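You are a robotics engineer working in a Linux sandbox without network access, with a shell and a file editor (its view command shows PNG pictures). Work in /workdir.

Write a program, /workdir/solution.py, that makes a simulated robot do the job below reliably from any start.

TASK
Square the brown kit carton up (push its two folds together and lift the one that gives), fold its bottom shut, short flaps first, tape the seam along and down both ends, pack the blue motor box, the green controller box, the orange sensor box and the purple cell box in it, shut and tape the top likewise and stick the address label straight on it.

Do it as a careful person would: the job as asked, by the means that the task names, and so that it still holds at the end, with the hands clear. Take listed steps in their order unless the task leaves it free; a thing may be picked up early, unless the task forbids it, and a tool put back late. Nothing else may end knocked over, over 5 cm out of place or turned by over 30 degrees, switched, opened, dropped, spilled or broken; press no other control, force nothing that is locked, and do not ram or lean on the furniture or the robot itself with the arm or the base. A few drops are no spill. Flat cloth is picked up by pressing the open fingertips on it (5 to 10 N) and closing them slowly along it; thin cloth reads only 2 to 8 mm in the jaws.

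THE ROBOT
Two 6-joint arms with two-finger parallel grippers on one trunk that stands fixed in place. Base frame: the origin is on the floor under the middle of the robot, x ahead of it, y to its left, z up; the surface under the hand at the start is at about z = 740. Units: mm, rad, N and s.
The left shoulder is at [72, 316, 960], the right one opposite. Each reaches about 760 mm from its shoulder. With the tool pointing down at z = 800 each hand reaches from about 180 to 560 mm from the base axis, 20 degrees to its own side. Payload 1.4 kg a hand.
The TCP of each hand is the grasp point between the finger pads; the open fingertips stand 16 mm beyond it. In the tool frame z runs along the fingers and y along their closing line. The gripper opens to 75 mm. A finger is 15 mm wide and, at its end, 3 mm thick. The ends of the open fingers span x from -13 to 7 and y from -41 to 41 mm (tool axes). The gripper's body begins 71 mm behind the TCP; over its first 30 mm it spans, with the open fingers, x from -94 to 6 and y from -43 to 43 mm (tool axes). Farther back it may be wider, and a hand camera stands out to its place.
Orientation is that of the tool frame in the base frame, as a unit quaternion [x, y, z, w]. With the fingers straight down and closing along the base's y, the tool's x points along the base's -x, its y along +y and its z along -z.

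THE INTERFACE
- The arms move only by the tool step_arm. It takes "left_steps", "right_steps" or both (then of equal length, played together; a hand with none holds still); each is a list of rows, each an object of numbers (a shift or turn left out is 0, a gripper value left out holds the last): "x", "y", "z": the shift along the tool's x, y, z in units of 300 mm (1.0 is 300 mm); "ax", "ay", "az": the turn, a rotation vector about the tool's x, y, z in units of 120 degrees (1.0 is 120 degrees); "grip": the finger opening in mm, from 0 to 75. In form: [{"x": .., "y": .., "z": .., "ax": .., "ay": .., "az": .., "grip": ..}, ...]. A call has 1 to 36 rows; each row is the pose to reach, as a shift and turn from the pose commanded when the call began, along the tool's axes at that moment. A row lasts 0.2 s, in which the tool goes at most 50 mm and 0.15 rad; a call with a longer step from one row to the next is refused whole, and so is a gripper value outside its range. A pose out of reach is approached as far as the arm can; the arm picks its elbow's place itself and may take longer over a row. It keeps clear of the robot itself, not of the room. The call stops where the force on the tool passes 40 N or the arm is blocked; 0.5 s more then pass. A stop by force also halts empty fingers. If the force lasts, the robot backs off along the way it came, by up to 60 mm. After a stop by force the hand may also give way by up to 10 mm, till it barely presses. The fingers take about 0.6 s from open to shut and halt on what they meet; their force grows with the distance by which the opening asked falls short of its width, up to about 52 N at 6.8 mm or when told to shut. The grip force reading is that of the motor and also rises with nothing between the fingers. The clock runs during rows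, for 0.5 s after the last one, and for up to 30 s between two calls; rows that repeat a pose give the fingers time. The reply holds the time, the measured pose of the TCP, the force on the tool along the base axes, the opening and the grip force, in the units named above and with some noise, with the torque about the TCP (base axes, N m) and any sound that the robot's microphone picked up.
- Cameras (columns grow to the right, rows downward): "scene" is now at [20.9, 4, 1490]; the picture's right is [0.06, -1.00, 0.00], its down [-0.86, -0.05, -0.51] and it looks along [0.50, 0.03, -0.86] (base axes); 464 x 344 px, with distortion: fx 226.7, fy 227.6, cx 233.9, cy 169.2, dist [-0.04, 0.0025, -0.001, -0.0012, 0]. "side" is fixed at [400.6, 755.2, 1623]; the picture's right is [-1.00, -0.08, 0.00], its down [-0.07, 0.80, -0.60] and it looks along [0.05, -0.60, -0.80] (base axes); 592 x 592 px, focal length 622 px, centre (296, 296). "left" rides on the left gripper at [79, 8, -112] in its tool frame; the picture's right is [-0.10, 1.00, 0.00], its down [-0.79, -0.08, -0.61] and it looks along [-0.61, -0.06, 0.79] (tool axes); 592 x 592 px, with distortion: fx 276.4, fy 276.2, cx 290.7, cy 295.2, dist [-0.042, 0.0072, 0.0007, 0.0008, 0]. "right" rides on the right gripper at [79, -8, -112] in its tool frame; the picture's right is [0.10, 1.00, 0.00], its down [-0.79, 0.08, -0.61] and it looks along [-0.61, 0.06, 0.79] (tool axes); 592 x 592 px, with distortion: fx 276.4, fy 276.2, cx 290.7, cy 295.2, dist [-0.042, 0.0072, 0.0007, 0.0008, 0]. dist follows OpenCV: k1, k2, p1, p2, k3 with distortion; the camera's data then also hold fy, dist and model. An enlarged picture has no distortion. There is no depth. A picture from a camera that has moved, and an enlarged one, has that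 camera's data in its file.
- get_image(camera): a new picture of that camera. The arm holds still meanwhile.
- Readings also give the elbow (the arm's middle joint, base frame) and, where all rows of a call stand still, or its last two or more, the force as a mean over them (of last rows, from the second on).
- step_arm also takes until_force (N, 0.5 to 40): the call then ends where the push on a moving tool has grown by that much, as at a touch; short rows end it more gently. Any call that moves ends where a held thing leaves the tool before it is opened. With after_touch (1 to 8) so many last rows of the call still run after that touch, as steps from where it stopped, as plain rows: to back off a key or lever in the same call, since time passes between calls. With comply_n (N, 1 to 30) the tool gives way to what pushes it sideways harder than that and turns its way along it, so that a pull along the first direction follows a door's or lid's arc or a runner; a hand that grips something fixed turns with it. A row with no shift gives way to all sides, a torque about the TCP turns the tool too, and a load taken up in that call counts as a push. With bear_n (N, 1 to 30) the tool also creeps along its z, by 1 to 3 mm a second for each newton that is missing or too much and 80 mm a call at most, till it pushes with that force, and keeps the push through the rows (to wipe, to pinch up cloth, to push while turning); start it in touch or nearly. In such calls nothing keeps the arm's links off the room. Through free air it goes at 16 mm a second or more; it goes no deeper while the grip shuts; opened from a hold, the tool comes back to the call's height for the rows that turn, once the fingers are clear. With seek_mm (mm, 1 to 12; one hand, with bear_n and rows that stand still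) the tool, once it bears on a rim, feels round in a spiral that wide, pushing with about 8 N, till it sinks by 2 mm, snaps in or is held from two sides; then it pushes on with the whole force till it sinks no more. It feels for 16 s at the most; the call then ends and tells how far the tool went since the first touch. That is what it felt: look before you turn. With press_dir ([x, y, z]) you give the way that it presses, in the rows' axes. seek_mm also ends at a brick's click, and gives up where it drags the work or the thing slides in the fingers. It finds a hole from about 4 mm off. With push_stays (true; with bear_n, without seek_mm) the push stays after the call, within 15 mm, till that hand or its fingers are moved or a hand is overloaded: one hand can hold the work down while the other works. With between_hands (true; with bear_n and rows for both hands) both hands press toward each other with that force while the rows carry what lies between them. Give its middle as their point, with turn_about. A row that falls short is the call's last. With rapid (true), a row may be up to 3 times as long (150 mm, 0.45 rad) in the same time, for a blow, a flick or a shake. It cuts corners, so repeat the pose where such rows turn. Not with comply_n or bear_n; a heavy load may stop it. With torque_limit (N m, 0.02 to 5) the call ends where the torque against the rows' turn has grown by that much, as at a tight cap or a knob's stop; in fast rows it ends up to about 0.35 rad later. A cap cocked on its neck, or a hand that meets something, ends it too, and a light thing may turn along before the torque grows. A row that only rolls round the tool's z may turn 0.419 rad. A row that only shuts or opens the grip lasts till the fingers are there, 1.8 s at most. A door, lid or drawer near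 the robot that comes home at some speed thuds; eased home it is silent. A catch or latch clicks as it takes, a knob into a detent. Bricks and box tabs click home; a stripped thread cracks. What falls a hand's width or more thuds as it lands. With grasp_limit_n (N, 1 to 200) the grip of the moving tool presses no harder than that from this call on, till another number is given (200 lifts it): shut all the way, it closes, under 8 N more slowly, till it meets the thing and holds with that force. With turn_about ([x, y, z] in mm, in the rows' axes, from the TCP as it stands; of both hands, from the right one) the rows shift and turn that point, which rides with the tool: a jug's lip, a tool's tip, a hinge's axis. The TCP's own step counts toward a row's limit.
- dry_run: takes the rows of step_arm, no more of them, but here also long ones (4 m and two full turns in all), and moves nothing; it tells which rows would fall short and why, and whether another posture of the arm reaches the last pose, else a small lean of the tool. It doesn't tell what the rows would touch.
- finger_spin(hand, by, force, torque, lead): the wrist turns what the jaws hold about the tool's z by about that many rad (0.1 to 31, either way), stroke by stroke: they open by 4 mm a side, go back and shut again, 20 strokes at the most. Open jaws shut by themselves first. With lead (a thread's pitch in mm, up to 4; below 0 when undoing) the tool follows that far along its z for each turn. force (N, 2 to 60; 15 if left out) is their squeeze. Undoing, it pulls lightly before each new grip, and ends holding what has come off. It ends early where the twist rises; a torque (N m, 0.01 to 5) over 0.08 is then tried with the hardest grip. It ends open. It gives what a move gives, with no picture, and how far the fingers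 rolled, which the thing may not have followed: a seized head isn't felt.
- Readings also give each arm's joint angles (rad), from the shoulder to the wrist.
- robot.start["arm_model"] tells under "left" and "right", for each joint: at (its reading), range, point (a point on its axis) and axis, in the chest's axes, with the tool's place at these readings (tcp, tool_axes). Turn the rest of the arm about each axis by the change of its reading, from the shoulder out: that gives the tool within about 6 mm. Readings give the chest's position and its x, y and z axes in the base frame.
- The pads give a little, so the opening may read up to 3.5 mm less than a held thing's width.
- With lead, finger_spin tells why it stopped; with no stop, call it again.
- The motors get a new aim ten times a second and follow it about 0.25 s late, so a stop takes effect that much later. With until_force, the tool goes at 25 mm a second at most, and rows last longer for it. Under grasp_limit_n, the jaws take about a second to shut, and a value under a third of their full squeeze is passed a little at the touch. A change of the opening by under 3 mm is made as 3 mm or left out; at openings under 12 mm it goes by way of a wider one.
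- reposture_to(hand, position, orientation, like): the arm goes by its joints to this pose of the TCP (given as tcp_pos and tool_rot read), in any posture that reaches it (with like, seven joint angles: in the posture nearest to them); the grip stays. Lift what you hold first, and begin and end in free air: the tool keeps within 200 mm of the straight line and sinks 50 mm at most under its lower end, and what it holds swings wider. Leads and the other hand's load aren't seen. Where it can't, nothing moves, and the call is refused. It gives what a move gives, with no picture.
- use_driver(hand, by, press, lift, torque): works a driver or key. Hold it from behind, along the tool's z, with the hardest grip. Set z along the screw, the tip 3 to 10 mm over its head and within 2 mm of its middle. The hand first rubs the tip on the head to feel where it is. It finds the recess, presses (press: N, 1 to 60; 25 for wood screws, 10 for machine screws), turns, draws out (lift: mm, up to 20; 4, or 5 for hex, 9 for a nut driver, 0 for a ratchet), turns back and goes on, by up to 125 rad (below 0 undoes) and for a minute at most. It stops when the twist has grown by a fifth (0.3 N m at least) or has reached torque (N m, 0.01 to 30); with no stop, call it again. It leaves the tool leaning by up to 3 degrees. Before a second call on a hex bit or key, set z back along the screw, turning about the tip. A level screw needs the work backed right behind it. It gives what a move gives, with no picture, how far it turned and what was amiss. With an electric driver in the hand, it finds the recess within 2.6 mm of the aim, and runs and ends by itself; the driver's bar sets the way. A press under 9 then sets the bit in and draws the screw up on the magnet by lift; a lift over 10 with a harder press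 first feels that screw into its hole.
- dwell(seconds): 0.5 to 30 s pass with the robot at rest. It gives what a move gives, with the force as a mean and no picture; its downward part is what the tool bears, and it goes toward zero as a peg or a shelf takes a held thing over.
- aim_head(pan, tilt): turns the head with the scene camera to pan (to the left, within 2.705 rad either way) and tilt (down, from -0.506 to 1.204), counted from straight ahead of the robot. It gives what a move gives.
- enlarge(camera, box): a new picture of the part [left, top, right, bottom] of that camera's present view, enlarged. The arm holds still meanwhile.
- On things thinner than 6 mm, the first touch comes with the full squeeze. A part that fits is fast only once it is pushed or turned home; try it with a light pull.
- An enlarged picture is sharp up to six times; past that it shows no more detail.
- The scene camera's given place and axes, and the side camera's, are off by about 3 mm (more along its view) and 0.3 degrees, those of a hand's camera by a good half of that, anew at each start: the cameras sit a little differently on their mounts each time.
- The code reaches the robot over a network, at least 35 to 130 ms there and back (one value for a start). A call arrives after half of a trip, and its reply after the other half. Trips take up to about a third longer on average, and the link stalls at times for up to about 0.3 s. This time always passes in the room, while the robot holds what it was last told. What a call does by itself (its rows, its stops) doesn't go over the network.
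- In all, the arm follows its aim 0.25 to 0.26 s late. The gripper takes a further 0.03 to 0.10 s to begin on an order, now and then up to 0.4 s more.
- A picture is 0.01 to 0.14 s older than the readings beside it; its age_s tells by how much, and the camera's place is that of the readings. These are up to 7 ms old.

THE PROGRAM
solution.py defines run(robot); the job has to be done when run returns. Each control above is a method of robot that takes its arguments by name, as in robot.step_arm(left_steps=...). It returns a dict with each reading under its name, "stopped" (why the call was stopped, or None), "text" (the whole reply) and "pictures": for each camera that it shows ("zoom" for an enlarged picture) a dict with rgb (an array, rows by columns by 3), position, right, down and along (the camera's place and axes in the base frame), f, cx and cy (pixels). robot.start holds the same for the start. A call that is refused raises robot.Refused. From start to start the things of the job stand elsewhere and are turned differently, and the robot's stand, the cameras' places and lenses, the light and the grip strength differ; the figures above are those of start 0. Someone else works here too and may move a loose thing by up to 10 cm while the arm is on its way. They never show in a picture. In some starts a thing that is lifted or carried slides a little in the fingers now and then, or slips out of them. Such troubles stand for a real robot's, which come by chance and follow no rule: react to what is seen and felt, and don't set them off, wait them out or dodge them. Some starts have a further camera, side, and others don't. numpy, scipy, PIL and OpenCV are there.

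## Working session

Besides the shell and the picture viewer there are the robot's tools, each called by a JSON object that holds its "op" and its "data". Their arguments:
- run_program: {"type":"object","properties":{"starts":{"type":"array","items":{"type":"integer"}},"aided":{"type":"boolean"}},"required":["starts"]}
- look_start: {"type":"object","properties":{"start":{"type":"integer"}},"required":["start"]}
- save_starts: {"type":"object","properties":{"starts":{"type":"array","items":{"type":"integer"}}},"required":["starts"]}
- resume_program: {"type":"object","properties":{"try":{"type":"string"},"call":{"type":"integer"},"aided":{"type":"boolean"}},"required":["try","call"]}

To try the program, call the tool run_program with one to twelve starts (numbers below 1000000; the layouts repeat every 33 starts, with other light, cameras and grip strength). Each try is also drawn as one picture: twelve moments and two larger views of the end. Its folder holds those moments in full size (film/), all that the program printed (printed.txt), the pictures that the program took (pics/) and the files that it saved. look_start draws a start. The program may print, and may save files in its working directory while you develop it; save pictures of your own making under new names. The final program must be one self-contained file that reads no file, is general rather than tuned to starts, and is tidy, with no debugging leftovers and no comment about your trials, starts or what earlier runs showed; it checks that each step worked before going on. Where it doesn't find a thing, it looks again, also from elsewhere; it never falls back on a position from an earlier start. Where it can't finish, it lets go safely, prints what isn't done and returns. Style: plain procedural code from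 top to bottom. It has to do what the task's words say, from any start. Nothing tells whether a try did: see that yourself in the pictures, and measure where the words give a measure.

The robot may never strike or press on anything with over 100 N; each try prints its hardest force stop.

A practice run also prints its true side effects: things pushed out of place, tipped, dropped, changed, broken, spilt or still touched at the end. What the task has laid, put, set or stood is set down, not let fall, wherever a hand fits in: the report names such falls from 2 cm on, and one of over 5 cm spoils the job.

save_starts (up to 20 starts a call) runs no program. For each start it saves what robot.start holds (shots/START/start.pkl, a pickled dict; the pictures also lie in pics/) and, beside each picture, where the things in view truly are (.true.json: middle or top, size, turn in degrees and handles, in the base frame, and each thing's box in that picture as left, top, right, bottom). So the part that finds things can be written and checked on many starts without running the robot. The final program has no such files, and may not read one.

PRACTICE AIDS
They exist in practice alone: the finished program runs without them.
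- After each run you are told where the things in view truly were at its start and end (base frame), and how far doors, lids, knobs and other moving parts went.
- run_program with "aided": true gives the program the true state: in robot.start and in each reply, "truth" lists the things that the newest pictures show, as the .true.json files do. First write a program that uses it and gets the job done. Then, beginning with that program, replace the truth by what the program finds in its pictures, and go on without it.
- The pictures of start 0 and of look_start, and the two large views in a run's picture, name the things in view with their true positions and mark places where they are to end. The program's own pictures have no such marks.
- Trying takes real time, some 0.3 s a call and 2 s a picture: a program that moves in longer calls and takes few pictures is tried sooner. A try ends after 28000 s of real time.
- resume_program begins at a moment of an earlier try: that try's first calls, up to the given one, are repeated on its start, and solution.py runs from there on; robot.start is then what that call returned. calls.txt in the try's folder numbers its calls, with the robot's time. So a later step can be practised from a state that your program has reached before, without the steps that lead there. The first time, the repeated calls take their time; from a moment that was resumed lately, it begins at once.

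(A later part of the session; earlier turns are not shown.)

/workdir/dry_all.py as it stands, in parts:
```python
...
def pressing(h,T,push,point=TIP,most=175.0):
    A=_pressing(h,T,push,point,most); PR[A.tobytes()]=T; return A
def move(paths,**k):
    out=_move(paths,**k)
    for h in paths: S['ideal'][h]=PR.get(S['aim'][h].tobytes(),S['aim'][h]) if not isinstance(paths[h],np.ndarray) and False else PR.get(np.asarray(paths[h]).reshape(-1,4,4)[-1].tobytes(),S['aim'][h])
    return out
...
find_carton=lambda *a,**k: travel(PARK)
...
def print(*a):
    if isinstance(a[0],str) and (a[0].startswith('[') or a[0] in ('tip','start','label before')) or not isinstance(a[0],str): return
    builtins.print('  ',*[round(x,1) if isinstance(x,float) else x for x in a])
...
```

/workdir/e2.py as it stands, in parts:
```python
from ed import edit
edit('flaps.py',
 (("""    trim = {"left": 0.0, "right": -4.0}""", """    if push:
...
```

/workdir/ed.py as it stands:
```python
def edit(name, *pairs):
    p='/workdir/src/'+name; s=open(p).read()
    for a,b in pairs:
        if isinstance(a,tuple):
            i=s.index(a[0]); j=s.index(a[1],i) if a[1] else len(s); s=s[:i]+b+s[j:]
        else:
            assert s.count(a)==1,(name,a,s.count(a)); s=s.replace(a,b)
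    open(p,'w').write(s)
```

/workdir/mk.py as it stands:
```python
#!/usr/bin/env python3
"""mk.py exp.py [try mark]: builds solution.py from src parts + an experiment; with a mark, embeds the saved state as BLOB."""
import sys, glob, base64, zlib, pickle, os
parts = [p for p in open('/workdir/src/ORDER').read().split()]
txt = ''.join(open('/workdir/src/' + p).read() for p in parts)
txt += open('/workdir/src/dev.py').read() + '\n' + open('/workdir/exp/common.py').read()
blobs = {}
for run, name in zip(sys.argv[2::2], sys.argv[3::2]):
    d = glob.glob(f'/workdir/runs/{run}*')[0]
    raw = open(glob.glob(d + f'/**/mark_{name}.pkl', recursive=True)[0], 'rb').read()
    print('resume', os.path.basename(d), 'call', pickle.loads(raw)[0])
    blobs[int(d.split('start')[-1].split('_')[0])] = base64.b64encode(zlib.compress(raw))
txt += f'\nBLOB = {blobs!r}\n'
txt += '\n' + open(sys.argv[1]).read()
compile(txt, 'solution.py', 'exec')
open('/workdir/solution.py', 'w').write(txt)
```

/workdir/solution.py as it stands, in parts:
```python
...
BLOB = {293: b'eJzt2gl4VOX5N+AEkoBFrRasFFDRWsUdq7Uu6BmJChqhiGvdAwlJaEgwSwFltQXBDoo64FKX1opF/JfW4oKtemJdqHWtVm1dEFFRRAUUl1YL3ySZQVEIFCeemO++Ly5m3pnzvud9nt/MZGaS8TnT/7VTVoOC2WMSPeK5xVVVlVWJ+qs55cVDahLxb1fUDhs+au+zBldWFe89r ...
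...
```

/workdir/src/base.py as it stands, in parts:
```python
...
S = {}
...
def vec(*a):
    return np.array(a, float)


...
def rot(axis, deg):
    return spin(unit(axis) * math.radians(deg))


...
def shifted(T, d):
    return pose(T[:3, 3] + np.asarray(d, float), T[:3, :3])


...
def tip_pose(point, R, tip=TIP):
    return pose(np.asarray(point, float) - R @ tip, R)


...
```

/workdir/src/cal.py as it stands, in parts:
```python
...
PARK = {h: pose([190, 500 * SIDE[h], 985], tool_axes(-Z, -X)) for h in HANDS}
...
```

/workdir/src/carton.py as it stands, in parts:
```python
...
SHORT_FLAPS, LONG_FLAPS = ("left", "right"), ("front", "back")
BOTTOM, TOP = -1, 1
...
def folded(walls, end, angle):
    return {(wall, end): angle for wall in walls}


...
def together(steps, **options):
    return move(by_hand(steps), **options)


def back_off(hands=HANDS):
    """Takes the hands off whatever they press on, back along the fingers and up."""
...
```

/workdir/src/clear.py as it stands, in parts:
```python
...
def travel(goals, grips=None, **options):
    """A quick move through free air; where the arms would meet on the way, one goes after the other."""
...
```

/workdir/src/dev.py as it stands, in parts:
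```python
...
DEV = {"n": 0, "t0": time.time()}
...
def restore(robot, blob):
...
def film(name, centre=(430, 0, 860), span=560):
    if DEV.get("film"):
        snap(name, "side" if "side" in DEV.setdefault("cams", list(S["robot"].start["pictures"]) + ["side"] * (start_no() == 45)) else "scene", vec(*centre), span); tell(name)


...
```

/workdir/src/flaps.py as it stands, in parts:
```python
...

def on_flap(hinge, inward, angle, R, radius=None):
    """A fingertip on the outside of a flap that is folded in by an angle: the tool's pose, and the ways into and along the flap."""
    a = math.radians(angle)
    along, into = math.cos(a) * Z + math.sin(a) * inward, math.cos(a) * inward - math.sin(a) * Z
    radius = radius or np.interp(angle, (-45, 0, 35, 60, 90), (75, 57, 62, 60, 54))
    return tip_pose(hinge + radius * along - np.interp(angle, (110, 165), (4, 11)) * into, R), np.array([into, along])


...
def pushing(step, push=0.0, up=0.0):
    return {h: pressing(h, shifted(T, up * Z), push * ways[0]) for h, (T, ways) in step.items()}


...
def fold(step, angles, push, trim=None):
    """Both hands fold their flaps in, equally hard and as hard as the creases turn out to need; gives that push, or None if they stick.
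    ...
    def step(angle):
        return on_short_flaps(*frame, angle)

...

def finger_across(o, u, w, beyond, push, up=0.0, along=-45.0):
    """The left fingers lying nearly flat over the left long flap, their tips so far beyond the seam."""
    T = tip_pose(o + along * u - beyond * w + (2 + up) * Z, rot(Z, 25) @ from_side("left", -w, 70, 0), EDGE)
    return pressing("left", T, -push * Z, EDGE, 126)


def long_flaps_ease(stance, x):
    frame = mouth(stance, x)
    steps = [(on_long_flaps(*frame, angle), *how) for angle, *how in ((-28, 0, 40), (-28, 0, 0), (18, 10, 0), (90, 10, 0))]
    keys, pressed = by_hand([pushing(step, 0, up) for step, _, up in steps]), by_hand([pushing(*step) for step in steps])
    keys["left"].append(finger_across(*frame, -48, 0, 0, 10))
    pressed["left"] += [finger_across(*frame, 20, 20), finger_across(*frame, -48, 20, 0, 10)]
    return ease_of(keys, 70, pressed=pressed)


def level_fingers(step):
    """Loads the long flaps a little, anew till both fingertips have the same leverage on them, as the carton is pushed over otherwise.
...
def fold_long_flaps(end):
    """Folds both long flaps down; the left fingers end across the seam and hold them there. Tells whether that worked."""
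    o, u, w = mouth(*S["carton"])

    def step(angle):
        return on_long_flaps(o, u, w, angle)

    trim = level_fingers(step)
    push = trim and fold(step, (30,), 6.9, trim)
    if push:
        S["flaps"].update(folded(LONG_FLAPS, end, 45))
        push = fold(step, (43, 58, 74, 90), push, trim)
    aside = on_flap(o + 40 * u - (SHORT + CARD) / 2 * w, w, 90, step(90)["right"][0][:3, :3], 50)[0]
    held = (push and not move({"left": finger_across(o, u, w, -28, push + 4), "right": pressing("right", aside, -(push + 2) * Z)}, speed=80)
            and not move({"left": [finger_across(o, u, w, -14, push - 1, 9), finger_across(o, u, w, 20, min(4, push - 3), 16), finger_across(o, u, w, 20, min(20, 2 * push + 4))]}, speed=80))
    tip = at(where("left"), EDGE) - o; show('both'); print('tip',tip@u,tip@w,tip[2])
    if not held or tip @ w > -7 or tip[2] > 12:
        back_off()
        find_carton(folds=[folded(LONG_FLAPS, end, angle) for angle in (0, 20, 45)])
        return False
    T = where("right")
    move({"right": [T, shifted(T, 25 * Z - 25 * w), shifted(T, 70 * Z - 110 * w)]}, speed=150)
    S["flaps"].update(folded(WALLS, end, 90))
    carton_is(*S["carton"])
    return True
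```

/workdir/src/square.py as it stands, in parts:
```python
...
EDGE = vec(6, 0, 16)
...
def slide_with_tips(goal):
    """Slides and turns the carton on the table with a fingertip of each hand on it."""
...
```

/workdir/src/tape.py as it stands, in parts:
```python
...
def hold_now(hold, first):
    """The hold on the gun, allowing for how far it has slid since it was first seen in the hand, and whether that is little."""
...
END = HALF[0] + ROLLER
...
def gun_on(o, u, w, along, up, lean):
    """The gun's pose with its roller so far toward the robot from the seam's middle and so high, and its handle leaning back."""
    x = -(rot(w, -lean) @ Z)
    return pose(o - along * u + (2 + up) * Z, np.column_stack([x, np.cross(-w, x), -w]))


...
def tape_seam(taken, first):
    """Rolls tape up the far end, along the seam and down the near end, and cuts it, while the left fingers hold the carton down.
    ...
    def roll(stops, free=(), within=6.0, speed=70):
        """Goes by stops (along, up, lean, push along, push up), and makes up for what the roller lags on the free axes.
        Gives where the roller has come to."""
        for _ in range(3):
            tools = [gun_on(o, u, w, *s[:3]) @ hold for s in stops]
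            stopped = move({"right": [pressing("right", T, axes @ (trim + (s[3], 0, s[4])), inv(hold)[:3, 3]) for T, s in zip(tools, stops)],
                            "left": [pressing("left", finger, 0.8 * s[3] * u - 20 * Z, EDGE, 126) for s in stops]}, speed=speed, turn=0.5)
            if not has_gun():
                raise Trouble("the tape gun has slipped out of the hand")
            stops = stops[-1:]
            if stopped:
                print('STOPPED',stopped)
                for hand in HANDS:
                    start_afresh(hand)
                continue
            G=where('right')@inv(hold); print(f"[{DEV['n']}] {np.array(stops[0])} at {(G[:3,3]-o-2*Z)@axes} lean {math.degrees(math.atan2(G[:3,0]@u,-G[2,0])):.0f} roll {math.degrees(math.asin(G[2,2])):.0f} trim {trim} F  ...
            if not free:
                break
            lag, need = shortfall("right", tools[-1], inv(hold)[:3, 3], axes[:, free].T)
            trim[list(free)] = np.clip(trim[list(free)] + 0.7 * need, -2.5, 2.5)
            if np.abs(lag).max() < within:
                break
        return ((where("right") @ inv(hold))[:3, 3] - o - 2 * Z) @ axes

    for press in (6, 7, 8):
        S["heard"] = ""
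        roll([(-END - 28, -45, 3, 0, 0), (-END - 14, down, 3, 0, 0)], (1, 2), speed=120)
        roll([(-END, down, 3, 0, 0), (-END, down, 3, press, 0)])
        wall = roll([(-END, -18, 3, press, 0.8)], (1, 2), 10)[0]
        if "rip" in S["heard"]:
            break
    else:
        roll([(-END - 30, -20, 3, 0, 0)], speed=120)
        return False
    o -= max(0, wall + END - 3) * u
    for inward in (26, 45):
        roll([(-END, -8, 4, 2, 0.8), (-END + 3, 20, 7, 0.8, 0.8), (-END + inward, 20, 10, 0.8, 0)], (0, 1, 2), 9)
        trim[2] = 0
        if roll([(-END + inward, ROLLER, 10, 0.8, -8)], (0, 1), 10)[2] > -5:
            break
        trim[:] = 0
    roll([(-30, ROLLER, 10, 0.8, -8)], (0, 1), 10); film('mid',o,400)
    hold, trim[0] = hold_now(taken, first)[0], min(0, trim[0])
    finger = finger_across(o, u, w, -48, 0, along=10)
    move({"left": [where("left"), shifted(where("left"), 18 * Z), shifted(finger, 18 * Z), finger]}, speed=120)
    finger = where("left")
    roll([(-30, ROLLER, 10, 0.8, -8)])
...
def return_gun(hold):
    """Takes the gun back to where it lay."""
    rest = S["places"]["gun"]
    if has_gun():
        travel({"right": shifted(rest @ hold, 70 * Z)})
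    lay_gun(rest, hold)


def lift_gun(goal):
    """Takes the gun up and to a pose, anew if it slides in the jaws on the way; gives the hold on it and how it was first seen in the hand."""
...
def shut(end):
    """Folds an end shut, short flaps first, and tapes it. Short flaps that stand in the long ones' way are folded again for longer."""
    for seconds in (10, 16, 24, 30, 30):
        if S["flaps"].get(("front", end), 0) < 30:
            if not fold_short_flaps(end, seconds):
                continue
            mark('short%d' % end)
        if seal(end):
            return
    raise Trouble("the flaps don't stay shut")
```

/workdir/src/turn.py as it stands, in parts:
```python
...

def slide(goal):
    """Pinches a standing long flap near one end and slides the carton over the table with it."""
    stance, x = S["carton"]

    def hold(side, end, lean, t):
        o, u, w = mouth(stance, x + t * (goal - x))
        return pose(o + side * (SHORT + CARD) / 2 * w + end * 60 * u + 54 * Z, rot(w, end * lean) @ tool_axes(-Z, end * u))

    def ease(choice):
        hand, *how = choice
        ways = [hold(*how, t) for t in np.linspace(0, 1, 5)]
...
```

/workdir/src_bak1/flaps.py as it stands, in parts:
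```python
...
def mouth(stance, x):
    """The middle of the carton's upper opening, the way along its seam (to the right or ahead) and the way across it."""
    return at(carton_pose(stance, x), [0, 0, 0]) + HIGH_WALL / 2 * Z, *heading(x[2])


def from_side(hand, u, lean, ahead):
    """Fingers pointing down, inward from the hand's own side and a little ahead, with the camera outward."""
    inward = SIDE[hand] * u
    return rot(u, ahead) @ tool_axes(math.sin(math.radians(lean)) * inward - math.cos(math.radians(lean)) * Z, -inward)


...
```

```bash
cd /workdir; cat > /tmp/e.py <<'E'
import sys; sys.path.insert(0,'/workdir')
from ed import edit
edit('flaps.py',
(('def finger_across','def long_flaps_ease'),
'''def finger_across(o, u, w, beyond, push, up=0.0, along=-45.0, roll=0.0):
    """The left fingers lying nearly flat over the left long flap, their tips so far beyond the seam; they slide easily unless rolled."""
    T = tip_pose(o + along * u - beyond * w + (2 + up) * Z, rot(Z, 25) @ from_side("left", -w, 70, 0) @ rot(Z, roll), EDGE)
    return pressing("left", T, -push * Z, EDGE, HOLD_DOWN)


'''),
('''def on_flap(hinge''','''HOLD_DOWN, GRIPPING = 121.0, -12.0


def on_flap(hinge'''),
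('[finger_across(*frame, 20, 20), ','[finger_across(*frame, 24, 20, roll=GRIPPING), '),
('''    trim = level_fingers(step)
    push = trim and fold(step, (30,), 6.9, trim)
''','''    if long_flaps_stand():
        trim = level_fingers(step)
        push = trim and fold(step, (30,), 6.9, trim)
    else:
        together([pushing(step(angle)) for angle in (-28, 0, 30)], speed=100)
        trim, push = None, 4.0
'''),
('''and not move({"left": [finger_across(o, u, w, -14, push - 1, 9), finger_across(o, u, w, 20, min(4, push - 3), 16), finger_across(o, u, w, 20, min(20, 2 * push + 4))]}, speed=80))''',
'''and not move({"left": [finger_across(o, u, w, -14, push - 1, 9), finger_across(o, u, w, 24, min(4, push - 3), 17),
                                   finger_across(o, u, w, 24, min(4, push - 3), 17, roll=GRIPPING),
                                   finger_across(o, u, w, 24, min(20, 2 * push + 4), roll=GRIPPING)]}, speed=80))'''))
edit('tape.py',
('EDGE, 126) for s in stops]','EDGE, HOLD_DOWN) for s in stops]'),
('''        if "rip" in S["heard"]:
            break
    else:
        roll([(-END - 30''','''        o -= max(0, wall + END - 3) * u
        if "rip" in S["heard"]:
            break
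    else:
        roll([(-END - 30'''),
('''    o -= max(0, wall + END - 3) * u
    for inward''','''    for inward'''),
('for press in (6, 7, 8):','for press in DEV.pop("press", (6, 7.5, 9)):'),
('''        if S["flaps"].get(("front", end), 0) < 30:
''','''        if long_flaps_stand():
'''))
edit('turn.py',
('''def slide(goal):''','''def long_flaps_stand():
    return S["flaps"].get(("front", BOTTOM if S["carton"][0] == "bottom up" else TOP), 0) < 30


def slide(goal):'''),
('''            return
        slide(goal)
''','''            return
        (slide if long_flaps_stand() else slide_with_tips)(goal)
'''))
E
python3 /tmp/e.py; cat > exp/seal.py <<'E'
def run(robot):
    restore(robot,BLOB); DEV['film']=True
    end=BOTTOM
    o,u,w=mouth(*S['carton'])
    move({'left':[finger_across(o,u,w,24,4,17),finger_across(o,u,w,24,4,17,roll=GRIPPING),finger_across(o,u,w,24,20,roll=GRIPPING)]},speed=80); film('held')
    taken, first = lift_gun(shifted(gun_on(o, u, w, -END - 30, -20, 3), -60 * w))
    DEV['press']=(2,3,4,5,6,7,8)
    caught = tape_seam(taken, first)
    back_off(["left"])
    travel({"left": PARK["left"]})
    return_gun(hold_now(taken, first)[0])
    find_carton(folds=[folded(LONG_FLAPS, end, 45)]); film('end')
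    print(caught,S['flaps'])
E
./mk.py exp/seal.py 094_start293 long-1; python3 dry_all.py 3 | cut -c1-100 | tail -12
```

```text
resume 094_start293 call 170
   bring [ 400.    0. -105.   90.] [430.   0. -22.  90.] 18.4
   slide [ 400.    0. -105.   90.] [430.   0. -22.  90.] left [-1, -1, 40] 25.0
   trim {'left': np.float64(2.0), 'right': np.float64(2.0000000000000027)}
   gun to [ 541.6 -349.6   -5. ] 10.1
   pinch (15, 25) 25.0
   slide till [430.   0. -22.  90.] [420.  20.  32.  90.] 25.0
   tips upright [430.   0. -22.  90.] [420.  20.  32.  90.] {'left': (np.float64(25.0), (0, 0, -40))
   lags {'left': array([ 0.,  0., -0.]), 'right': array([-0.,  0.,  0.])}
   lags {'left': array([ 0.,  0., -0.]), 'right': array([-0.,  0.,  0.])}
   lags {'left': array([ 0.,  0., -0.]), 'right': array([-0.,  0.,  0.])}
   The carton is packed, taped and labelled.
   sim 507 s, calls 271, real 19
```

{"op": "resume_program", "data": {"try": "094_start293", "call": 170, "aided": true}}

```text
start 293: the program ran to its end; ended at 331 s after 55 calls; force stops 0; side effects: none; picture: runs/097_start293/film.png
truly, at the start (base frame, mm): brown kit carton middle [476.0, 46.0, 742.0], turned -80.0 degrees; blue motor box middle [387.0, 388.0, 762.0], turned 89.0 degrees; brown kit carton inside top [432.0, 38.0, 818.0], turned -80.0 degrees; green controller box middle [397.0, 487.0, 759.0], turned 82.0 degrees; orange sensor box middle [494.0, 380.0, 760.0], turned 80.0 degrees; purple cell box middle [504.0, 479.0, 759.0], turned 91.0 degrees; address label middle [540.0, -463.0, 815.0], turned -76.0 degrees; brown kit carton front bottom flap middle [388.0, 30.0, 742.0], turned to 0.0 degrees (shut 90.0, open 0.0); brown kit carton left bottom flap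 middle [386.0, 65.0, 748.0], turned to 0.0 degrees (shut 90.0, open 0.0); brown kit carton back bottom flap middle [415.0, -118.0, 751.0], turned to 0.0 degrees (shut 90.0, open 0.0); order board middle [448.0, 433.0, 744.0], turned 86.0 degrees; brown kit carton left wall middle [469.0, 80.0, 748.0], turned to 2.0 degrees (shut 90.0, open 0.0); brown kit carton back wall middle [503.0, -102.0, 751.0], turned to 178.0 degrees (shut 90.0, open 0.0); brown kit carton left top flap middle [553.0, 96.0, 748.0], turned to 0.0 degrees (shut 90.0, open 0.0); brown kit carton front top flap middle [563.0, 62.0, 742.0], turned to 0.0 degrees (shut 90.0, open 0.0); brown kit carton back top flap middle [590.0, -86.0, 751.0], turned to 0.0 degrees (shut 90.0, open 0.0)
truly, at the end (base frame, mm): brown kit carton middle [394.0, -74.0, 866.0], turned -21.0 degrees; blue motor box middle [387.0, 388.0, 762.0], turned 89.0 degrees; brown kit carton inside top [422.0, -3.0, 911.0], turned -21.0 degrees; green controller box middle [397.0, 487.0, 759.0], turned 82.0 degrees; orange sensor box middle [494.0, 380.0, 760.0], turned 80.0 degrees; purple cell box middle [504.0, 479.0, 759.0], turned 91.0 degrees; address label middle [540.0, -463.0, 815.0], turned -76.0 degrees; red tape gun middle [386.0, -479.0, 769.0], turned 72.0 degrees; order board middle [448.0, 433.0, 744.0], turned 86.0 degrees; label feeder middle [565.0, -456.0, 777.0], turned -76.0 degrees
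truly, parts that move: brown kit carton front bottom flap turns from 90 (shut) to 0 (open) degrees: 0 at the start, 0 to 90.4 on the way, 90.4 at the end; brown kit carton left bottom flap turns from 90 (shut) to 0 (open) degrees: 0 at the start, 0 to 94 on the way, 94 at the end; brown kit carton back bottom flap turns from 90 (shut) to 0 (open) degrees: 0 at the start, 0 to 90.3 on the way, 90.3 at the end; brown kit carton left wall turns from 90 (shut) to 0 (open) degrees: 2 at the start, 2 to 87.5 on the way, 87.5 at the end; brown kit carton back wall turns from 90 (shut) to 0 (open) degrees: 178 at the start, 92.5 to 178 on the way, 92.5 at the end; brown kit carton left top flap turns from 90 (shut) to 0 (open) degrees: 0 at the start, 0 to 0.3 on the way, 0.3 at the end; brown kit carton front top flap turns from 90 (shut) to 0 (open) degrees: 0 at the start, 0 to 2.4 on the way, 2.1 at the end; brown kit carton back top flap turns from 90 (shut) to 0 (open) degrees: 0 at the start, 0 to 0.5 on the way, 0.5 at the end
```

```bash
cd /workdir; cat runs/097_start293/out.txt | cut -c1-220
```

```text
[173] held carton ([394.0, -73.0, 866.0], -22.0, 90) bbf=83.8 bw=92.6 fbf=90.4 ftf=1.5 lbf=94.0 lw=87.4 rbf=94.6 rw=87.4
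[176] SEEN gun [ 381.2 -476.3   72. ] ([386.0, -478.0, 769.0], 72.0, 0)
[178] at gun r tip [ 380.3 -532.3  748.8] off [ 1.3 -0.1  2.9] roff [ 0.3 -0.1 -0.2] F [0.8 0.2 0.8] w 50.0 m 0.71 
[179] gripped r tip [ 382.  -531.8  747.9] off [2.9 0.4 2.1] roff [ 0.1 -0.4 -0. ] F [ 2.9 -3.1  0. ] w 22.0 m 0.71 
in hand [ 0.  -0.8  0.7] 0.9878317981703454
in hand [ 1.5 -1.7 -1.6] 0.9882142186829687
in hand [ 1.9  0.5 -3.6] 0.9859844407375756
in hand [ 1.9  0.5 -3.6] 0.9862528349329477
[187] [-139.5  -58.     3.     0.     0. ] at [-141.8    0.6  -59.8] lean 3 roll -0 trim [0. 0. 0.] F [-5.5 -2.8 -2.8] L [51.  28.4  2.4] apart 157 []
[188] [-125.5  -58.     3.     2.     0. ] at [-124.2   -1.8  -57.5] lean 2 roll -0 trim [0.  0.1 0.2] F [-3.3 -0.3 -3.2] L [49.4 27.8  2.3] apart 141 []
[189] [-125.5  -18.     3.     2.     0.8] at [-123.6   -0.9  -19.3] lean 2 roll -0 trim [0.  0.1 0.2] F [-0.8  0.6 -4.9] L [49.3 27.8  3. ] apart 143 []
[190] [-139.5  -58.     3.     0.     0. ] at [-144.7    1.1  -57.3] lean 3 roll 0 trim [0.  0.4 0.4] F [-4.  -1.3 -3.6] L [50.4 27.9  2.4] apart 158 []
[191] [-125.5  -58.     3.     3.     0. ] at [-124.2   -1.3  -56.3] lean 3 roll -0 trim [0.  0.1 0.2] F [-5.2 -2.3 -3.2] L [49.2 27.6  3.4] apart 141 []
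[192] [-125.5  -18.     3.     3.     0.8] at [-123.7   -1.2  -17.3] lean 2 roll -0 trim [0.  0.1 0.2] F [ 0.2  2.9 -7.5] L [49.3 27.8  3.6] apart 144 []
[193] [-139.5  -58.     3.     0.     0. ] at [-144.6   -0.8  -56.8] lean 3 roll -0 trim [0.  0.3 0.3] F [-3.2 -1.9 -3. ] L [50.7 28.1  2.2] apart 158 []
[194] [-125.5  -58.     3.     4.     0. ] at [-124.2    0.7  -59.5] lean 2 roll -0 trim [0.  0.3 0.2] F [-4.2 -0.8 -3.3] L [49.4 28.   3.4] apart 142 []
[195] [-125.5  -18.     3.     4.     0.8] at [-123.6    1.6  -22.6] lean 2 roll 0 trim [0.  0.3 0.2] F [-0.2  2.6 -7.6] L [49.5 28.   3.2] apart 145 ['heard: rip']
[196] [-99.5  20.   10.    0.8   0. ] at [-92.7  -0.6  20. ] lean 8 roll -0 trim [0.  0.5 0.6] F [-3.3 -3.3 -1.5] L [50.6 28.1  2.7] apart 101 []
[197] [-99.5  12.   10.    0.8  -8. ] at [-88.9   2.8  11.3] lean 8 roll 0 trim [-0.3  0.5  0. ] F [-2.  -1.9  4. ] L [50.6 28.1  2.6] apart 98 ['heard: rip']
[198] [-99.5  12.   10.    0.8  -8. ] at [-89.    2.5  11.2] lean 8 roll 0 trim [-0.7  0.3  0. ] F [-0.9 -0.   4.3] L [50.5 28.1  2.6] apart 98 []
[199] [-99.5  12.   10.    0.8  -8. ] at [-89.2   3.1  11. ] lean 8 roll 0 trim [-1.1  0.2  0. ] F [0.7 0.3 3.8] L [50.5 28.1  2.6] apart 98 []
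[200] [-30.   12.   10.    0.8  -8. ] at [-37.8   1.3  11.8] lean 10 roll 0 trim [-1.5 -0.1  0. ] F [-2.3 -2.   4.7] L [50.5 28.1  2.6] apart 43 ['heard: rip']
[201] mid carton ([394.0, -74.0, 866.0], -22.0, 90) bbf=90.3 bw=92.5 fbf=90.4 ftf=2.4 lbf=94.0 lw=87.5 rbf=94.6
in hand [ 1.5  0.2 -2.5] 0.9825308556234622
[204] [-30.   12.   10.    0.8  -8. ] at [-35.1   1.2  11.9] lean 10 roll 0 trim [-1.1 -0.3  0. ] F [-1.9 -0.8  3.5] L [-15.4 -48.2   4.7] apart 23 []
[205] [88.5 12.  30.   0.8 -7. ] at [83.9  3.2 11.6] lean 30 roll 0 trim [-1.1 -0.3  0. ] F [-1.6 -1.1  0.5] L [-15.  -49.    4.1] apart 37 ['heard: rip, rip, rip']
[206] [139.5 -22.   47.    0.   -0.5] at [136.8   0.4 -19.4] lean 47 roll 0 trim [-0.9 -0.5  0. ] F [-0.1 -0.7 -1.9] L [-15.5 -49.    4.2] apart 94 []
[207] [125.5 -22.   47.   -6.    0. ] at [122.8  -0.1 -19. ] lean 48 roll -0 trim [ 0.  -0.7 -0.2] F [ 4.8  1.8 -4.3] L [  7.9 -36.5   2.9] apart 76 ['heard: rip']
[208] [125.5 -58.   47.   -6.   -0.8] at [123.2   2.9 -57. ] lean 47 roll 0 trim [ 0.  -0.7 -0.2] F [ 5.3 -0.8 -1.2] L [  7.8 -37.    3.1] apart 80 ['heard: rip']
[209] down carton ([394.0, -74.0, 866.0], -21.0, 90) bbf=90.3 bw=92.5 fbf=90.4 lbf=94.0 lw=87.5 rbf=94.6
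[210] [125.5 -58.   41.   -5.    0. ] at [122.7   1.4 -59.4] lean 42 roll 0 trim [ 0.  -1.  -0.5] F [ 5.3  0.1 -8.5] L [  7.  -36.4   3.9] apart 71 ['heard: snap']
[211] [165.5  45.   28.    0.    0. ] at [165.4  -4.4  46. ] lean 28 roll -1 trim [0. 0. 0.] F [-0.2  0.7 -6.3] L [ -2.8 -41.8   4.8] apart 86 []
[212] off carton ([394.0, -74.0, 866.0], -21.0, 90) bbf=90.3 bw=92.5 fbf=90.4 lbf=94.0 lw=87.5 rbf=94.6 rw=87.5
in hand [ 1.4  1.1 -2.8] 0.986105071327665
[220] laid r tip [ 381.  -532.5  750.1] off [-0.9 -2.6  5.4] roff [-0.4 -0.   0. ] F [ 0.8 -0.8 -2.5] w 22.0 m 0.72 
[224] SEEN bottom up [423.1  -5.1 -21.1  87.3] share 0.82 
[225] end carton ([394.0, -74.0, 866.0], -21.0, 90) 
True {('left', -1): 90, ('right', -1): 90, ('front', -1): 90, ('back', -1): 90}
```

```bash
cd /workdir; for d in runs/094_* runs/093_*; do grep -E "\] (mid|down|off) carton" $d/out.txt | sed -E 's/.*\] (mid|down|off) carton \(\[([-0-9.]+), ([-0-9.]+).*/\1 \2 \3/' | awk -v d=${d: -3} '$1=="mid"{x=$2;y=$3} $1=="off"{printf "%s:%.0f ",d,sqrt(($2-x)^2+($3-y)^2)}'; done; echo
cat > exp/seal.py <<'E'
def run(robot):
    restore(robot,BLOB); DEV['film']=True
    end=BOTTOM
    o,u,w=mouth(*S['carton'])
    taken, first = lift_gun(shifted(gun_on(o, u, w, -END - 30, -20, 3), -60 * w))
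    DEV['press']=(1,)
    caught = tape_seam(taken, first)
    back_off(["left"]); film('backed')
    travel({"left": PARK["left"]}); film('parked')
    return_gun(hold_now(taken, first)[0])
    find_carton(folds=[folded(LONG_FLAPS, end, 45)]); film('end')
    print(caught,S['flaps'])
    slide_with_tips(S['carton'][1]+vec(-35,25,-6,0)); film('moved')
    shut(end); film('done')
    print(S['flaps'])
E
./mk.py exp/seal.py 094_start293 long-1
```

```text
277:1 277:0 279:1 279:0 280:1 280:0 283:1 283:150 285:1 285:0 288:1 289:1 289:0 290:1 290:0 294:1 294:1 295:2 295:1 232:1 232:0 233:1 233:0 234:1 234:0 235:1 238:1 238:0 239:1 239:0 240:1 240:142 243:4 243:0 
resume 094_start293 call 170
```

{"op": "resume_program", "data": {"try": "094_start293", "call": 170, "aided": true}}

```text
start 293: the program ran to its end; ended at 411 s after 113 calls; force stops 0; side effects: none; picture: runs/098_start293/film.png
truly, at the start (base frame, mm): brown kit carton middle [476.0, 46.0, 742.0], turned -80.0 degrees; blue motor box middle [387.0, 388.0, 762.0], turned 89.0 degrees; brown kit carton inside top [432.0, 38.0, 818.0], turned -80.0 degrees; green controller box middle [397.0, 487.0, 759.0], turned 82.0 degrees; orange sensor box middle [494.0, 380.0, 760.0], turned 80.0 degrees; purple cell box middle [504.0, 479.0, 759.0], turned 91.0 degrees; address label middle [540.0, -463.0, 815.0], turned -76.0 degrees; brown kit carton front bottom flap middle [388.0, 30.0, 742.0], turned to 0.0 degrees (shut 90.0, open 0.0); brown kit carton left bottom flap middle [386.0, 65.0, 748.0], turned to 0.0 degrees (shut 90.0, open 0.0); brown kit carton back bottom flap middle [415.0, -118.0, 751.0], turned to 0.0 degrees (shut 90.0, open 0.0); order board middle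 [448.0, 433.0, 744.0], turned 86.0 degrees; brown kit carton left wall middle [469.0, 80.0, 748.0], turned to 2.0 degrees (shut 90.0, open 0.0); brown kit carton back wall middle [503.0, -102.0, 751.0], turned to 178.0 degrees (shut 90.0, open 0.0); brown kit carton left top flap middle [553.0, 96.0, 748.0], turned to 0.0 degrees (shut 90.0, open 0.0); brown kit carton front top flap middle [563.0, 62.0, 742.0], turned to 0.0 degrees (shut 90.0, open 0.0); brown kit carton back top flap middle [590.0, -86.0, 751.0], turned to 0.0 degrees (shut 90.0, open 0.0)
truly, at the end (base frame, mm): brown kit carton middle [392.0, -36.0, 866.0], turned -23.0 degrees; blue motor box middle [387.0, 388.0, 762.0], turned 89.0 degrees; brown kit carton inside top [423.0, 35.0, 911.0], turned -23.0 degrees; green controller box middle [397.0, 487.0, 759.0], turned 82.0 degrees; orange sensor box middle [494.0, 380.0, 760.0], turned 80.0 degrees; purple cell box middle [504.0, 479.0, 759.0], turned 91.0 degrees; address label middle [540.0, -463.0, 815.0], turned -76.0 degrees; red tape gun middle [383.0, -479.0, 769.0], turned 72.0 degrees; order board middle [448.0, 433.0, 744.0], turned 86.0 degrees; label feeder middle [565.0, -456.0, 777.0], turned -76.0 degrees
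truly, parts that move: brown kit carton front bottom flap turns from 90 (shut) to 0 (open) degrees: 0 at the start, 0 to 90.5 on the way, 90.4 at the end; brown kit carton left bottom flap turns from 90 (shut) to 0 (open) degrees: 0 at the start, 0 to 94.1 on the way, 94.1 at the end; brown kit carton back bottom flap turns from 90 (shut) to 0 (open) degrees: 0 at the start, 0 to 90.5 on the way, 90.4 at the end; brown kit carton left wall turns from 90 (shut) to 0 (open) degrees: 2 at the start, 2 to 89.2 on the way, 87.6 at the end; brown kit carton back wall turns from 90 (shut) to 0 (open) degrees: 178 at the start, 90.8 to 178 on the way, 92.4 at the end; brown kit carton left top flap turns from 90 (shut) to 0 (open) degrees: 0 at the start, 0 to 0.3 on the way, 0.3 at the end; brown kit carton front top flap turns from 90 (shut) to 0 (open) degrees: 0 at the start, -0.4 to 0.9 on the way, 0.7 at the end; brown kit carton back top flap turns from 90 (shut) to 0 (open) degrees: 0 at the start, 0 to 1.1 on the way, 0.2 at the end
```

```bash
cd /workdir; cat runs/098_start293/out.txt | grep -v "in hand" | cut -c1-200
```

```text
[173] SEEN gun [ 381.3 -475.7   72.2] ([386.0, -478.0, 769.0], 72.0, 0)
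[175] at gun r tip [ 381.  -532.8  748.7] off [ 1.4 -0.1  1.6] roff [-0.2 -0.1 -0.5] F [0.5 0.  1.2] w 50.0 m 0.71 
[176] gripped r tip [ 381.4 -533.1  748.4] off [ 1.8 -0.4  1.4] roff [-0.2 -0.5 -0.2] F [0.5 1.4 1.2] w 22.0 m 0.71 
[184] [-139.5  -58.     3.     0.     0. ] at [-143.1    0.9  -58.8] lean 3 roll -0 trim [0. 0. 0.] F [-5.8 -3.6 -3.4] L [39.4 21.3  3.8] apart 166 []
[185] [-125.5  -58.     3.     1.     0. ] at [-123.5   -1.1  -59.2] lean 3 roll -0 trim [ 0.  -0.1  0. ] F [-0.7  0.6 -5. ] L [36.8 18.5  2.5] apart 146 []
[186] [-125.5  -18.     3.     1.     0.8] at [-124.    -2.9  -19.3] lean 3 roll -1 trim [ 0.  -0.1  0. ] F [ 3.2  1.7 -7. ] L [36.7 18.5  2.5] apart 143 []
[187] [-155.5  -20.     3.     0.     0. ] at [-160.4   -0.6  -14. ] lean 4 roll -0 trim [0.  0.6 0.4] F [ 3.   0.4 -5.3] L [36.7 18.2  2.5] apart 178 []
[191] backed carton ([383.0, -45.0, 866.0], -29.0, 90) bbf=50.3 bw=92.6 fbf=53.3 lbf=94.0 lw=87.4 rbf=94.6
[193] parked carton ([383.0, -45.0, 866.0], -29.0, 90) bbf=50.3 btf=1.1 bw=92.6 fbf=53.3 lbf=94.0 rbf=94.6
[198] laid r tip [ 380.8 -531.   749.4] off [ 0.9 -1.   2.9] roff [ 0.1 -0.3  0.1] F [ 0.7 -2.3 -3.2] w 22.0 m 0.73 
[202] SEEN bottom up [421.3  19.3 -28.8  87.2] share 0.81 
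[203] end carton ([383.0, -45.0, 866.0], -29.0, 90) 
False {('left', -1): 90, ('right', -1): 90, ('front', -1): 90, ('back', -1): 90}
tips bottom up [421.3  19.3 -28.8  87.2] [386.3  44.3 -34.8  87.2] {'left': (np.float64(25.0), (0, 0, -40)), 'right': (np.float64(25.0), (0, 0, -40))}
[205] stayed [-0.4 -0.4 -0.2  0. ] 0.78 was [-0.2 -0.1 -0.4 -0. ] 0.76
[207] slid l tip [429.  109.9 835.9] off [26.9 19.3 -2.3] roff [ 3.6 -5.   2.5] F [6.9 5.8 0.8] w 0.0 m 0.60 
[207] slid r tip [342.5 -30.4 828.7] off [-19.5 -33.9 -38.9] roff [-7.9  7.1 -2.4] F [-1.  -5.7  0. ] w 0.0 m 0.60 
[208] slid carton ([367.0, -35.0, 866.0], -25.0, 90) bbf=50.2 bw=91.6 fbf=53.3 lbf=93.9 lw=88.4 rbf=94.6
lags {'left': array([ 1.5, -0.1,  0. ]), 'right': array([-3.6,  5.4,  0. ])}
lags {'left': array([ 1.8, -1.2,  0. ]), 'right': array([0. , 2.2, 0. ])}
lags {'left': array([ 1.8, -1.2,  0. ]), 'right': array([0. , 2.2, 0. ])}
[214] SEEN bottom up [396.4  33.6 -25.9  87.5] share 0.81 
[215] moved carton ([366.0, -34.0, 866.0], -26.0, 90) lw=89.2
bring [396.4  33.6 -25.9  87.5] [430.   40.  -22.   87.5] 21.79604042601845
tips bottom up [396.4  33.6 -25.9  87.5] [430.   40.  -22.   87.5] {'left': (np.float64(25.0), (0, 0, -40)), 'right': (np.float64(25.0), (0, 0, -40))}
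[217] stayed [-0.4 -0.1  0.1  0.1] 0.75 was [-0.   0.  -0.1  0. ] 0.76
[219] slid l tip [460.1 111.5 838.8] off [17.9 21.8 -3.1] roff [ 3.7 -3.5  2.4] F [-3.5  5.1  2.2] w 0.0 m 0.61 
[219] slid r tip [396.8 -39.1 832.1] off [-21.1 -29.6 -31.6] roff [-6.   6.5 -3.4] F [-5.9 -5.5 -0.4] w 0.0 m 0.82 
[220] slid carton ([392.0, -31.0, 866.0], -24.0, 89) bbf=50.2 bw=92.6 fbf=53.2 lbf=93.9 lw=87.4 rbf=94.5
lags {'left': array([-1.4,  3. , -0. ]), 'right': array([2.3, 1.6, 0. ])}
lags {'left': array([-1.4,  3. , -0. ]), 'right': array([2.3, 1.6, 0. ])}
lags {'left': array([-1.4,  3. , -0. ]), 'right': array([2.3, 1.6, 0. ])}
[225] SEEN bottom up [424.1  35.4 -23.7  87. ] share 0.81 
[227] stayed [-0.5 -0.3 -0.1 -0. ] 0.85 was [-0.2 -0.1 -0.1 -0. ] 0.83
[229] 43 4.0 {'l': ([-10.0, -0.0], 0.5), 'r': ([-5.0, 5.0], 0.5)} carton ([391.0, -35.0, 866.0], -23.0, 90) bbf=53.2 bw=92.6 fbf=53.2 lbf=93.9 lw=87.4 rbf=94.5
[230] 58 3.0 {'l': ([-6.0, -1.0], 0.4), 'r': ([-1.0, 5.0], 0.5)} carton ([391.0, -35.0, 866.0], -23.0, 90) bbf=66.1 bw=92.6 fbf=62.3 lbf=93.9 lw=87.4 rbf=94.5
[231] 74 3.0 {'l': ([0.0, -2.0], 0.2), 'r': ([3.0, 2.0], 1.0)} carton ([392.0, -34.0, 866.0], -23.0, 90) bbf=79.2 btf=1.0 bw=92.4 fbf=76.4 lbf=93.9 lw=87.6 rbf=94.5
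[232] 90 3.9 {'l': ([8.0, 1.0], -0.1), 'r': ([10.0, -5.0], 2.2)} carton ([392.0, -34.0, 866.0], -23.0, 90) bbf=88.9 btf=1.1 bw=92.4 fbf=87.6 lbf=93.9 lw=87.6 rbf=94.5
[234] both l tip [375.5  29.4 931.7] off [ 24.3 -28.8  76.6] roff [-12.3 -10.9  -5.1] F [-1.2  0.8 16.1] w 0.0 m 0.59 
[234] both r tip [448.9  -2.7 929.9] off [31.8 27.9 58.7] roff [  8.5 -10.6   1.5] F [-1.5 -0.7  7.7] w 70.2 m 1.09 
tip -44.94277523827008 -23.10658751082124 5.426087887519543
== mark long-1 call 235 t 339.4
[238] SEEN gun [ 379.5 -474.4   72.2] ([384.0, -477.0, 769.0], 72.0, 0)
[240] at gun r tip [ 379.4 -530.7  748.7] off [0.8 0.9 2.7] roff [ 0.1 -0.6  0.2] F [-0.8  1.1  1.8] w 50.0 m 0.71 
[241] gripped r tip [ 379.4 -530.9  747.5] off [0.8 0.7 1.5] roff [-0.  -0.3 -0.3] F [-1.1  1.9  0.3] w 22.0 m 0.71 
[249] [-139.5  -58.     3.     0.     0. ] at [-142.9   -0.1  -57. ] lean 3 roll 0 trim [0. 0. 0.] F [-3.8 -3.5 -3. ] L [45.6 24.6  3.8] apart 153 []
[250] [-125.5  -58.     3.     6.     0. ] at [-126.8   -2.3  -57.3] lean 3 roll -0 trim [ 0.  -0.1 -0.1] F [-6.7 -1.4 -4.2] L [44.4 23.9  4.4] apart 139 []
[251] [-125.5  -18.     3.     6.     0.8] at [-126.4    1.1  -24.2] lean 2 roll 0 trim [ 0.  -0.1 -0.1] F [-4.3  1.  -7. ] L [44.4 23.9  4.4] apart 145 ['heard: rip']
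[252] [-99.5  20.   10.    0.8   0. ] at [-90.9   0.2  20.8] lean 9 roll -0 trim [0.  0.4 0.6] F [-4.1 -3.4 -1.7] L [44.2 24.3  4. ] apart 94 ['heard: rip']
[253] [-99.5  12.   10.    0.8  -8. ] at [-86.3   5.5   9.3] lean 7 roll 1 trim [-0.4  0.2  0. ] F [ 0.  -0.3  3.2] L [44.1 24.3  4. ] apart 92 ['heard: rip']
[254] [-99.5  12.   10.    0.8  -8. ] at [-85.9   4.6   9.3] lean 7 roll 1 trim [-0.9 -0.2  0. ] F [0.7 0.1 1.1] L [44.1 24.3  4. ] apart 91 []
[255] [-99.5  12.   10.    0.8  -8. ] at [-86.6   4.9   9.3] lean 8 roll 1 trim [-1.4 -0.5  0. ] F [-2.6 -0.1  4.5] L [44.1 24.3  4. ] apart 92 []
[256] [-30.   12.   10.    0.8  -8. ] at [-46.3   1.1  10. ] lean 11 roll 0 trim [-1.9 -0.9  0. ] F [-2.  -1.4  3.8] L [44.2 24.3  3.9] apart 45 ['heard: rip']
[257] [-30.   12.   10.    0.8  -8. ] at [-40.8   0.2  10.1] lean 11 roll 0 trim [-1.2 -1.2  0. ] F [-1.6 -0.5  2.9] L [44.2 24.3  3.9] apart 40 []
[258] [-30.   12.   10.    0.8  -8. ] at [-33.6  -0.9   9.8] lean 10 roll -0 trim [-0.7 -1.4  0. ] F [-1.4 -0.7  2.1] L [44.2 24.3  3.9] apart 34 []
[259] mid carton ([392.0, -35.0, 866.0], -23.0, 90) bbf=90.4 bw=92.4 fbf=90.5 lbf=94.1 lw=87.6 rbf=94.5
[262] [-30.   12.   10.    0.8  -8. ] at [-30.9  -1.   10. ] lean 10 roll 0 trim [-0.5 -1.4  0. ] F [-2.4 -1.4  2.2] L [-15.4 -50.8   4.3] apart 22 []
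[263] [88.5 12.  30.   0.8 -7. ] at [89.9 -0.2 10.5] lean 29 roll 0 trim [-0.5 -1.4  0. ] F [-1.  -1.7  2.8] L [-15.8 -50.5   4.3] apart 38 ['heard: rip, rip']
[264] [139.5 -22.   47.    0.   -0.5] at [143.6  -6.1 -14.3] lean 46 roll -1 trim [-0.6 -1.4  0. ] F [ 0.6  0.4 -3. ] L [-16.2 -50.5   4.6] apart 57 ['heard: rip']
[265] [125.5 -22.   47.   -6.    0. ] at [118.   -0.4 -16.9] lean 48 roll -0 trim [ 0.  -1.7 -0.8] F [ 4.7 -0.5 -2.2] L [  6.4 -37.6   3.2] apart 60 ['heard: rip']
[266] [125.5 -58.   47.   -6.   -0.8] at [118.8   1.7 -54.3] lean 48 roll 0 trim [ 0.  -1.7 -0.8] F [ 4.5 -0.5 -1.8] L [  6.3 -37.6   3.1] apart 64 ['heard: rip']
[267] down carton ([392.0, -36.0, 866.0], -23.0, 90) bbf=90.4 bw=92.4 fbf=90.4 lbf=94.1 lw=87.6 rbf=94.5 rw=87.6
[268] [125.5 -58.   41.   -5.    0. ] at [118.2  -0.1 -59.9] lean 43 roll 0 trim [ 0.  -2.1 -1.3] F [ 4.6 -0.5 -6.7] L [  6.5 -36.9   3. ] apart 69 ['heard: snap']
[269] [165.5  45.   28.    0.    0. ] at [168.7  -5.3  46.3] lean 28 roll -1 trim [0. 0. 0.] F [ 0.1  1.2 -6.8] L [ -4.2 -41.8   4.6] apart 73 []
[270] off carton ([392.0, -35.0, 866.0], -23.0, 90) bbf=90.4 bw=92.4 fbf=90.4 lbf=94.1 lw=87.6 rbf=94.5 rw=87.6
[278] laid r tip [ 379.7 -531.9  749.6] off [-0.2 -3.8  5.4] roff [-0.7 -0.1  0. ] F [ 0.6 -1.7 -2.2] w 22.0 m 0.73 
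[282] SEEN bottom up [422.   32.8 -23.1  86.3] share 0.91 
[283] done carton ([392.0, -36.0, 866.0], -23.0, 90) 
{('left', -1): 90, ('right', -1): 90, ('front', -1): 90, ('back', -1): 90}
```

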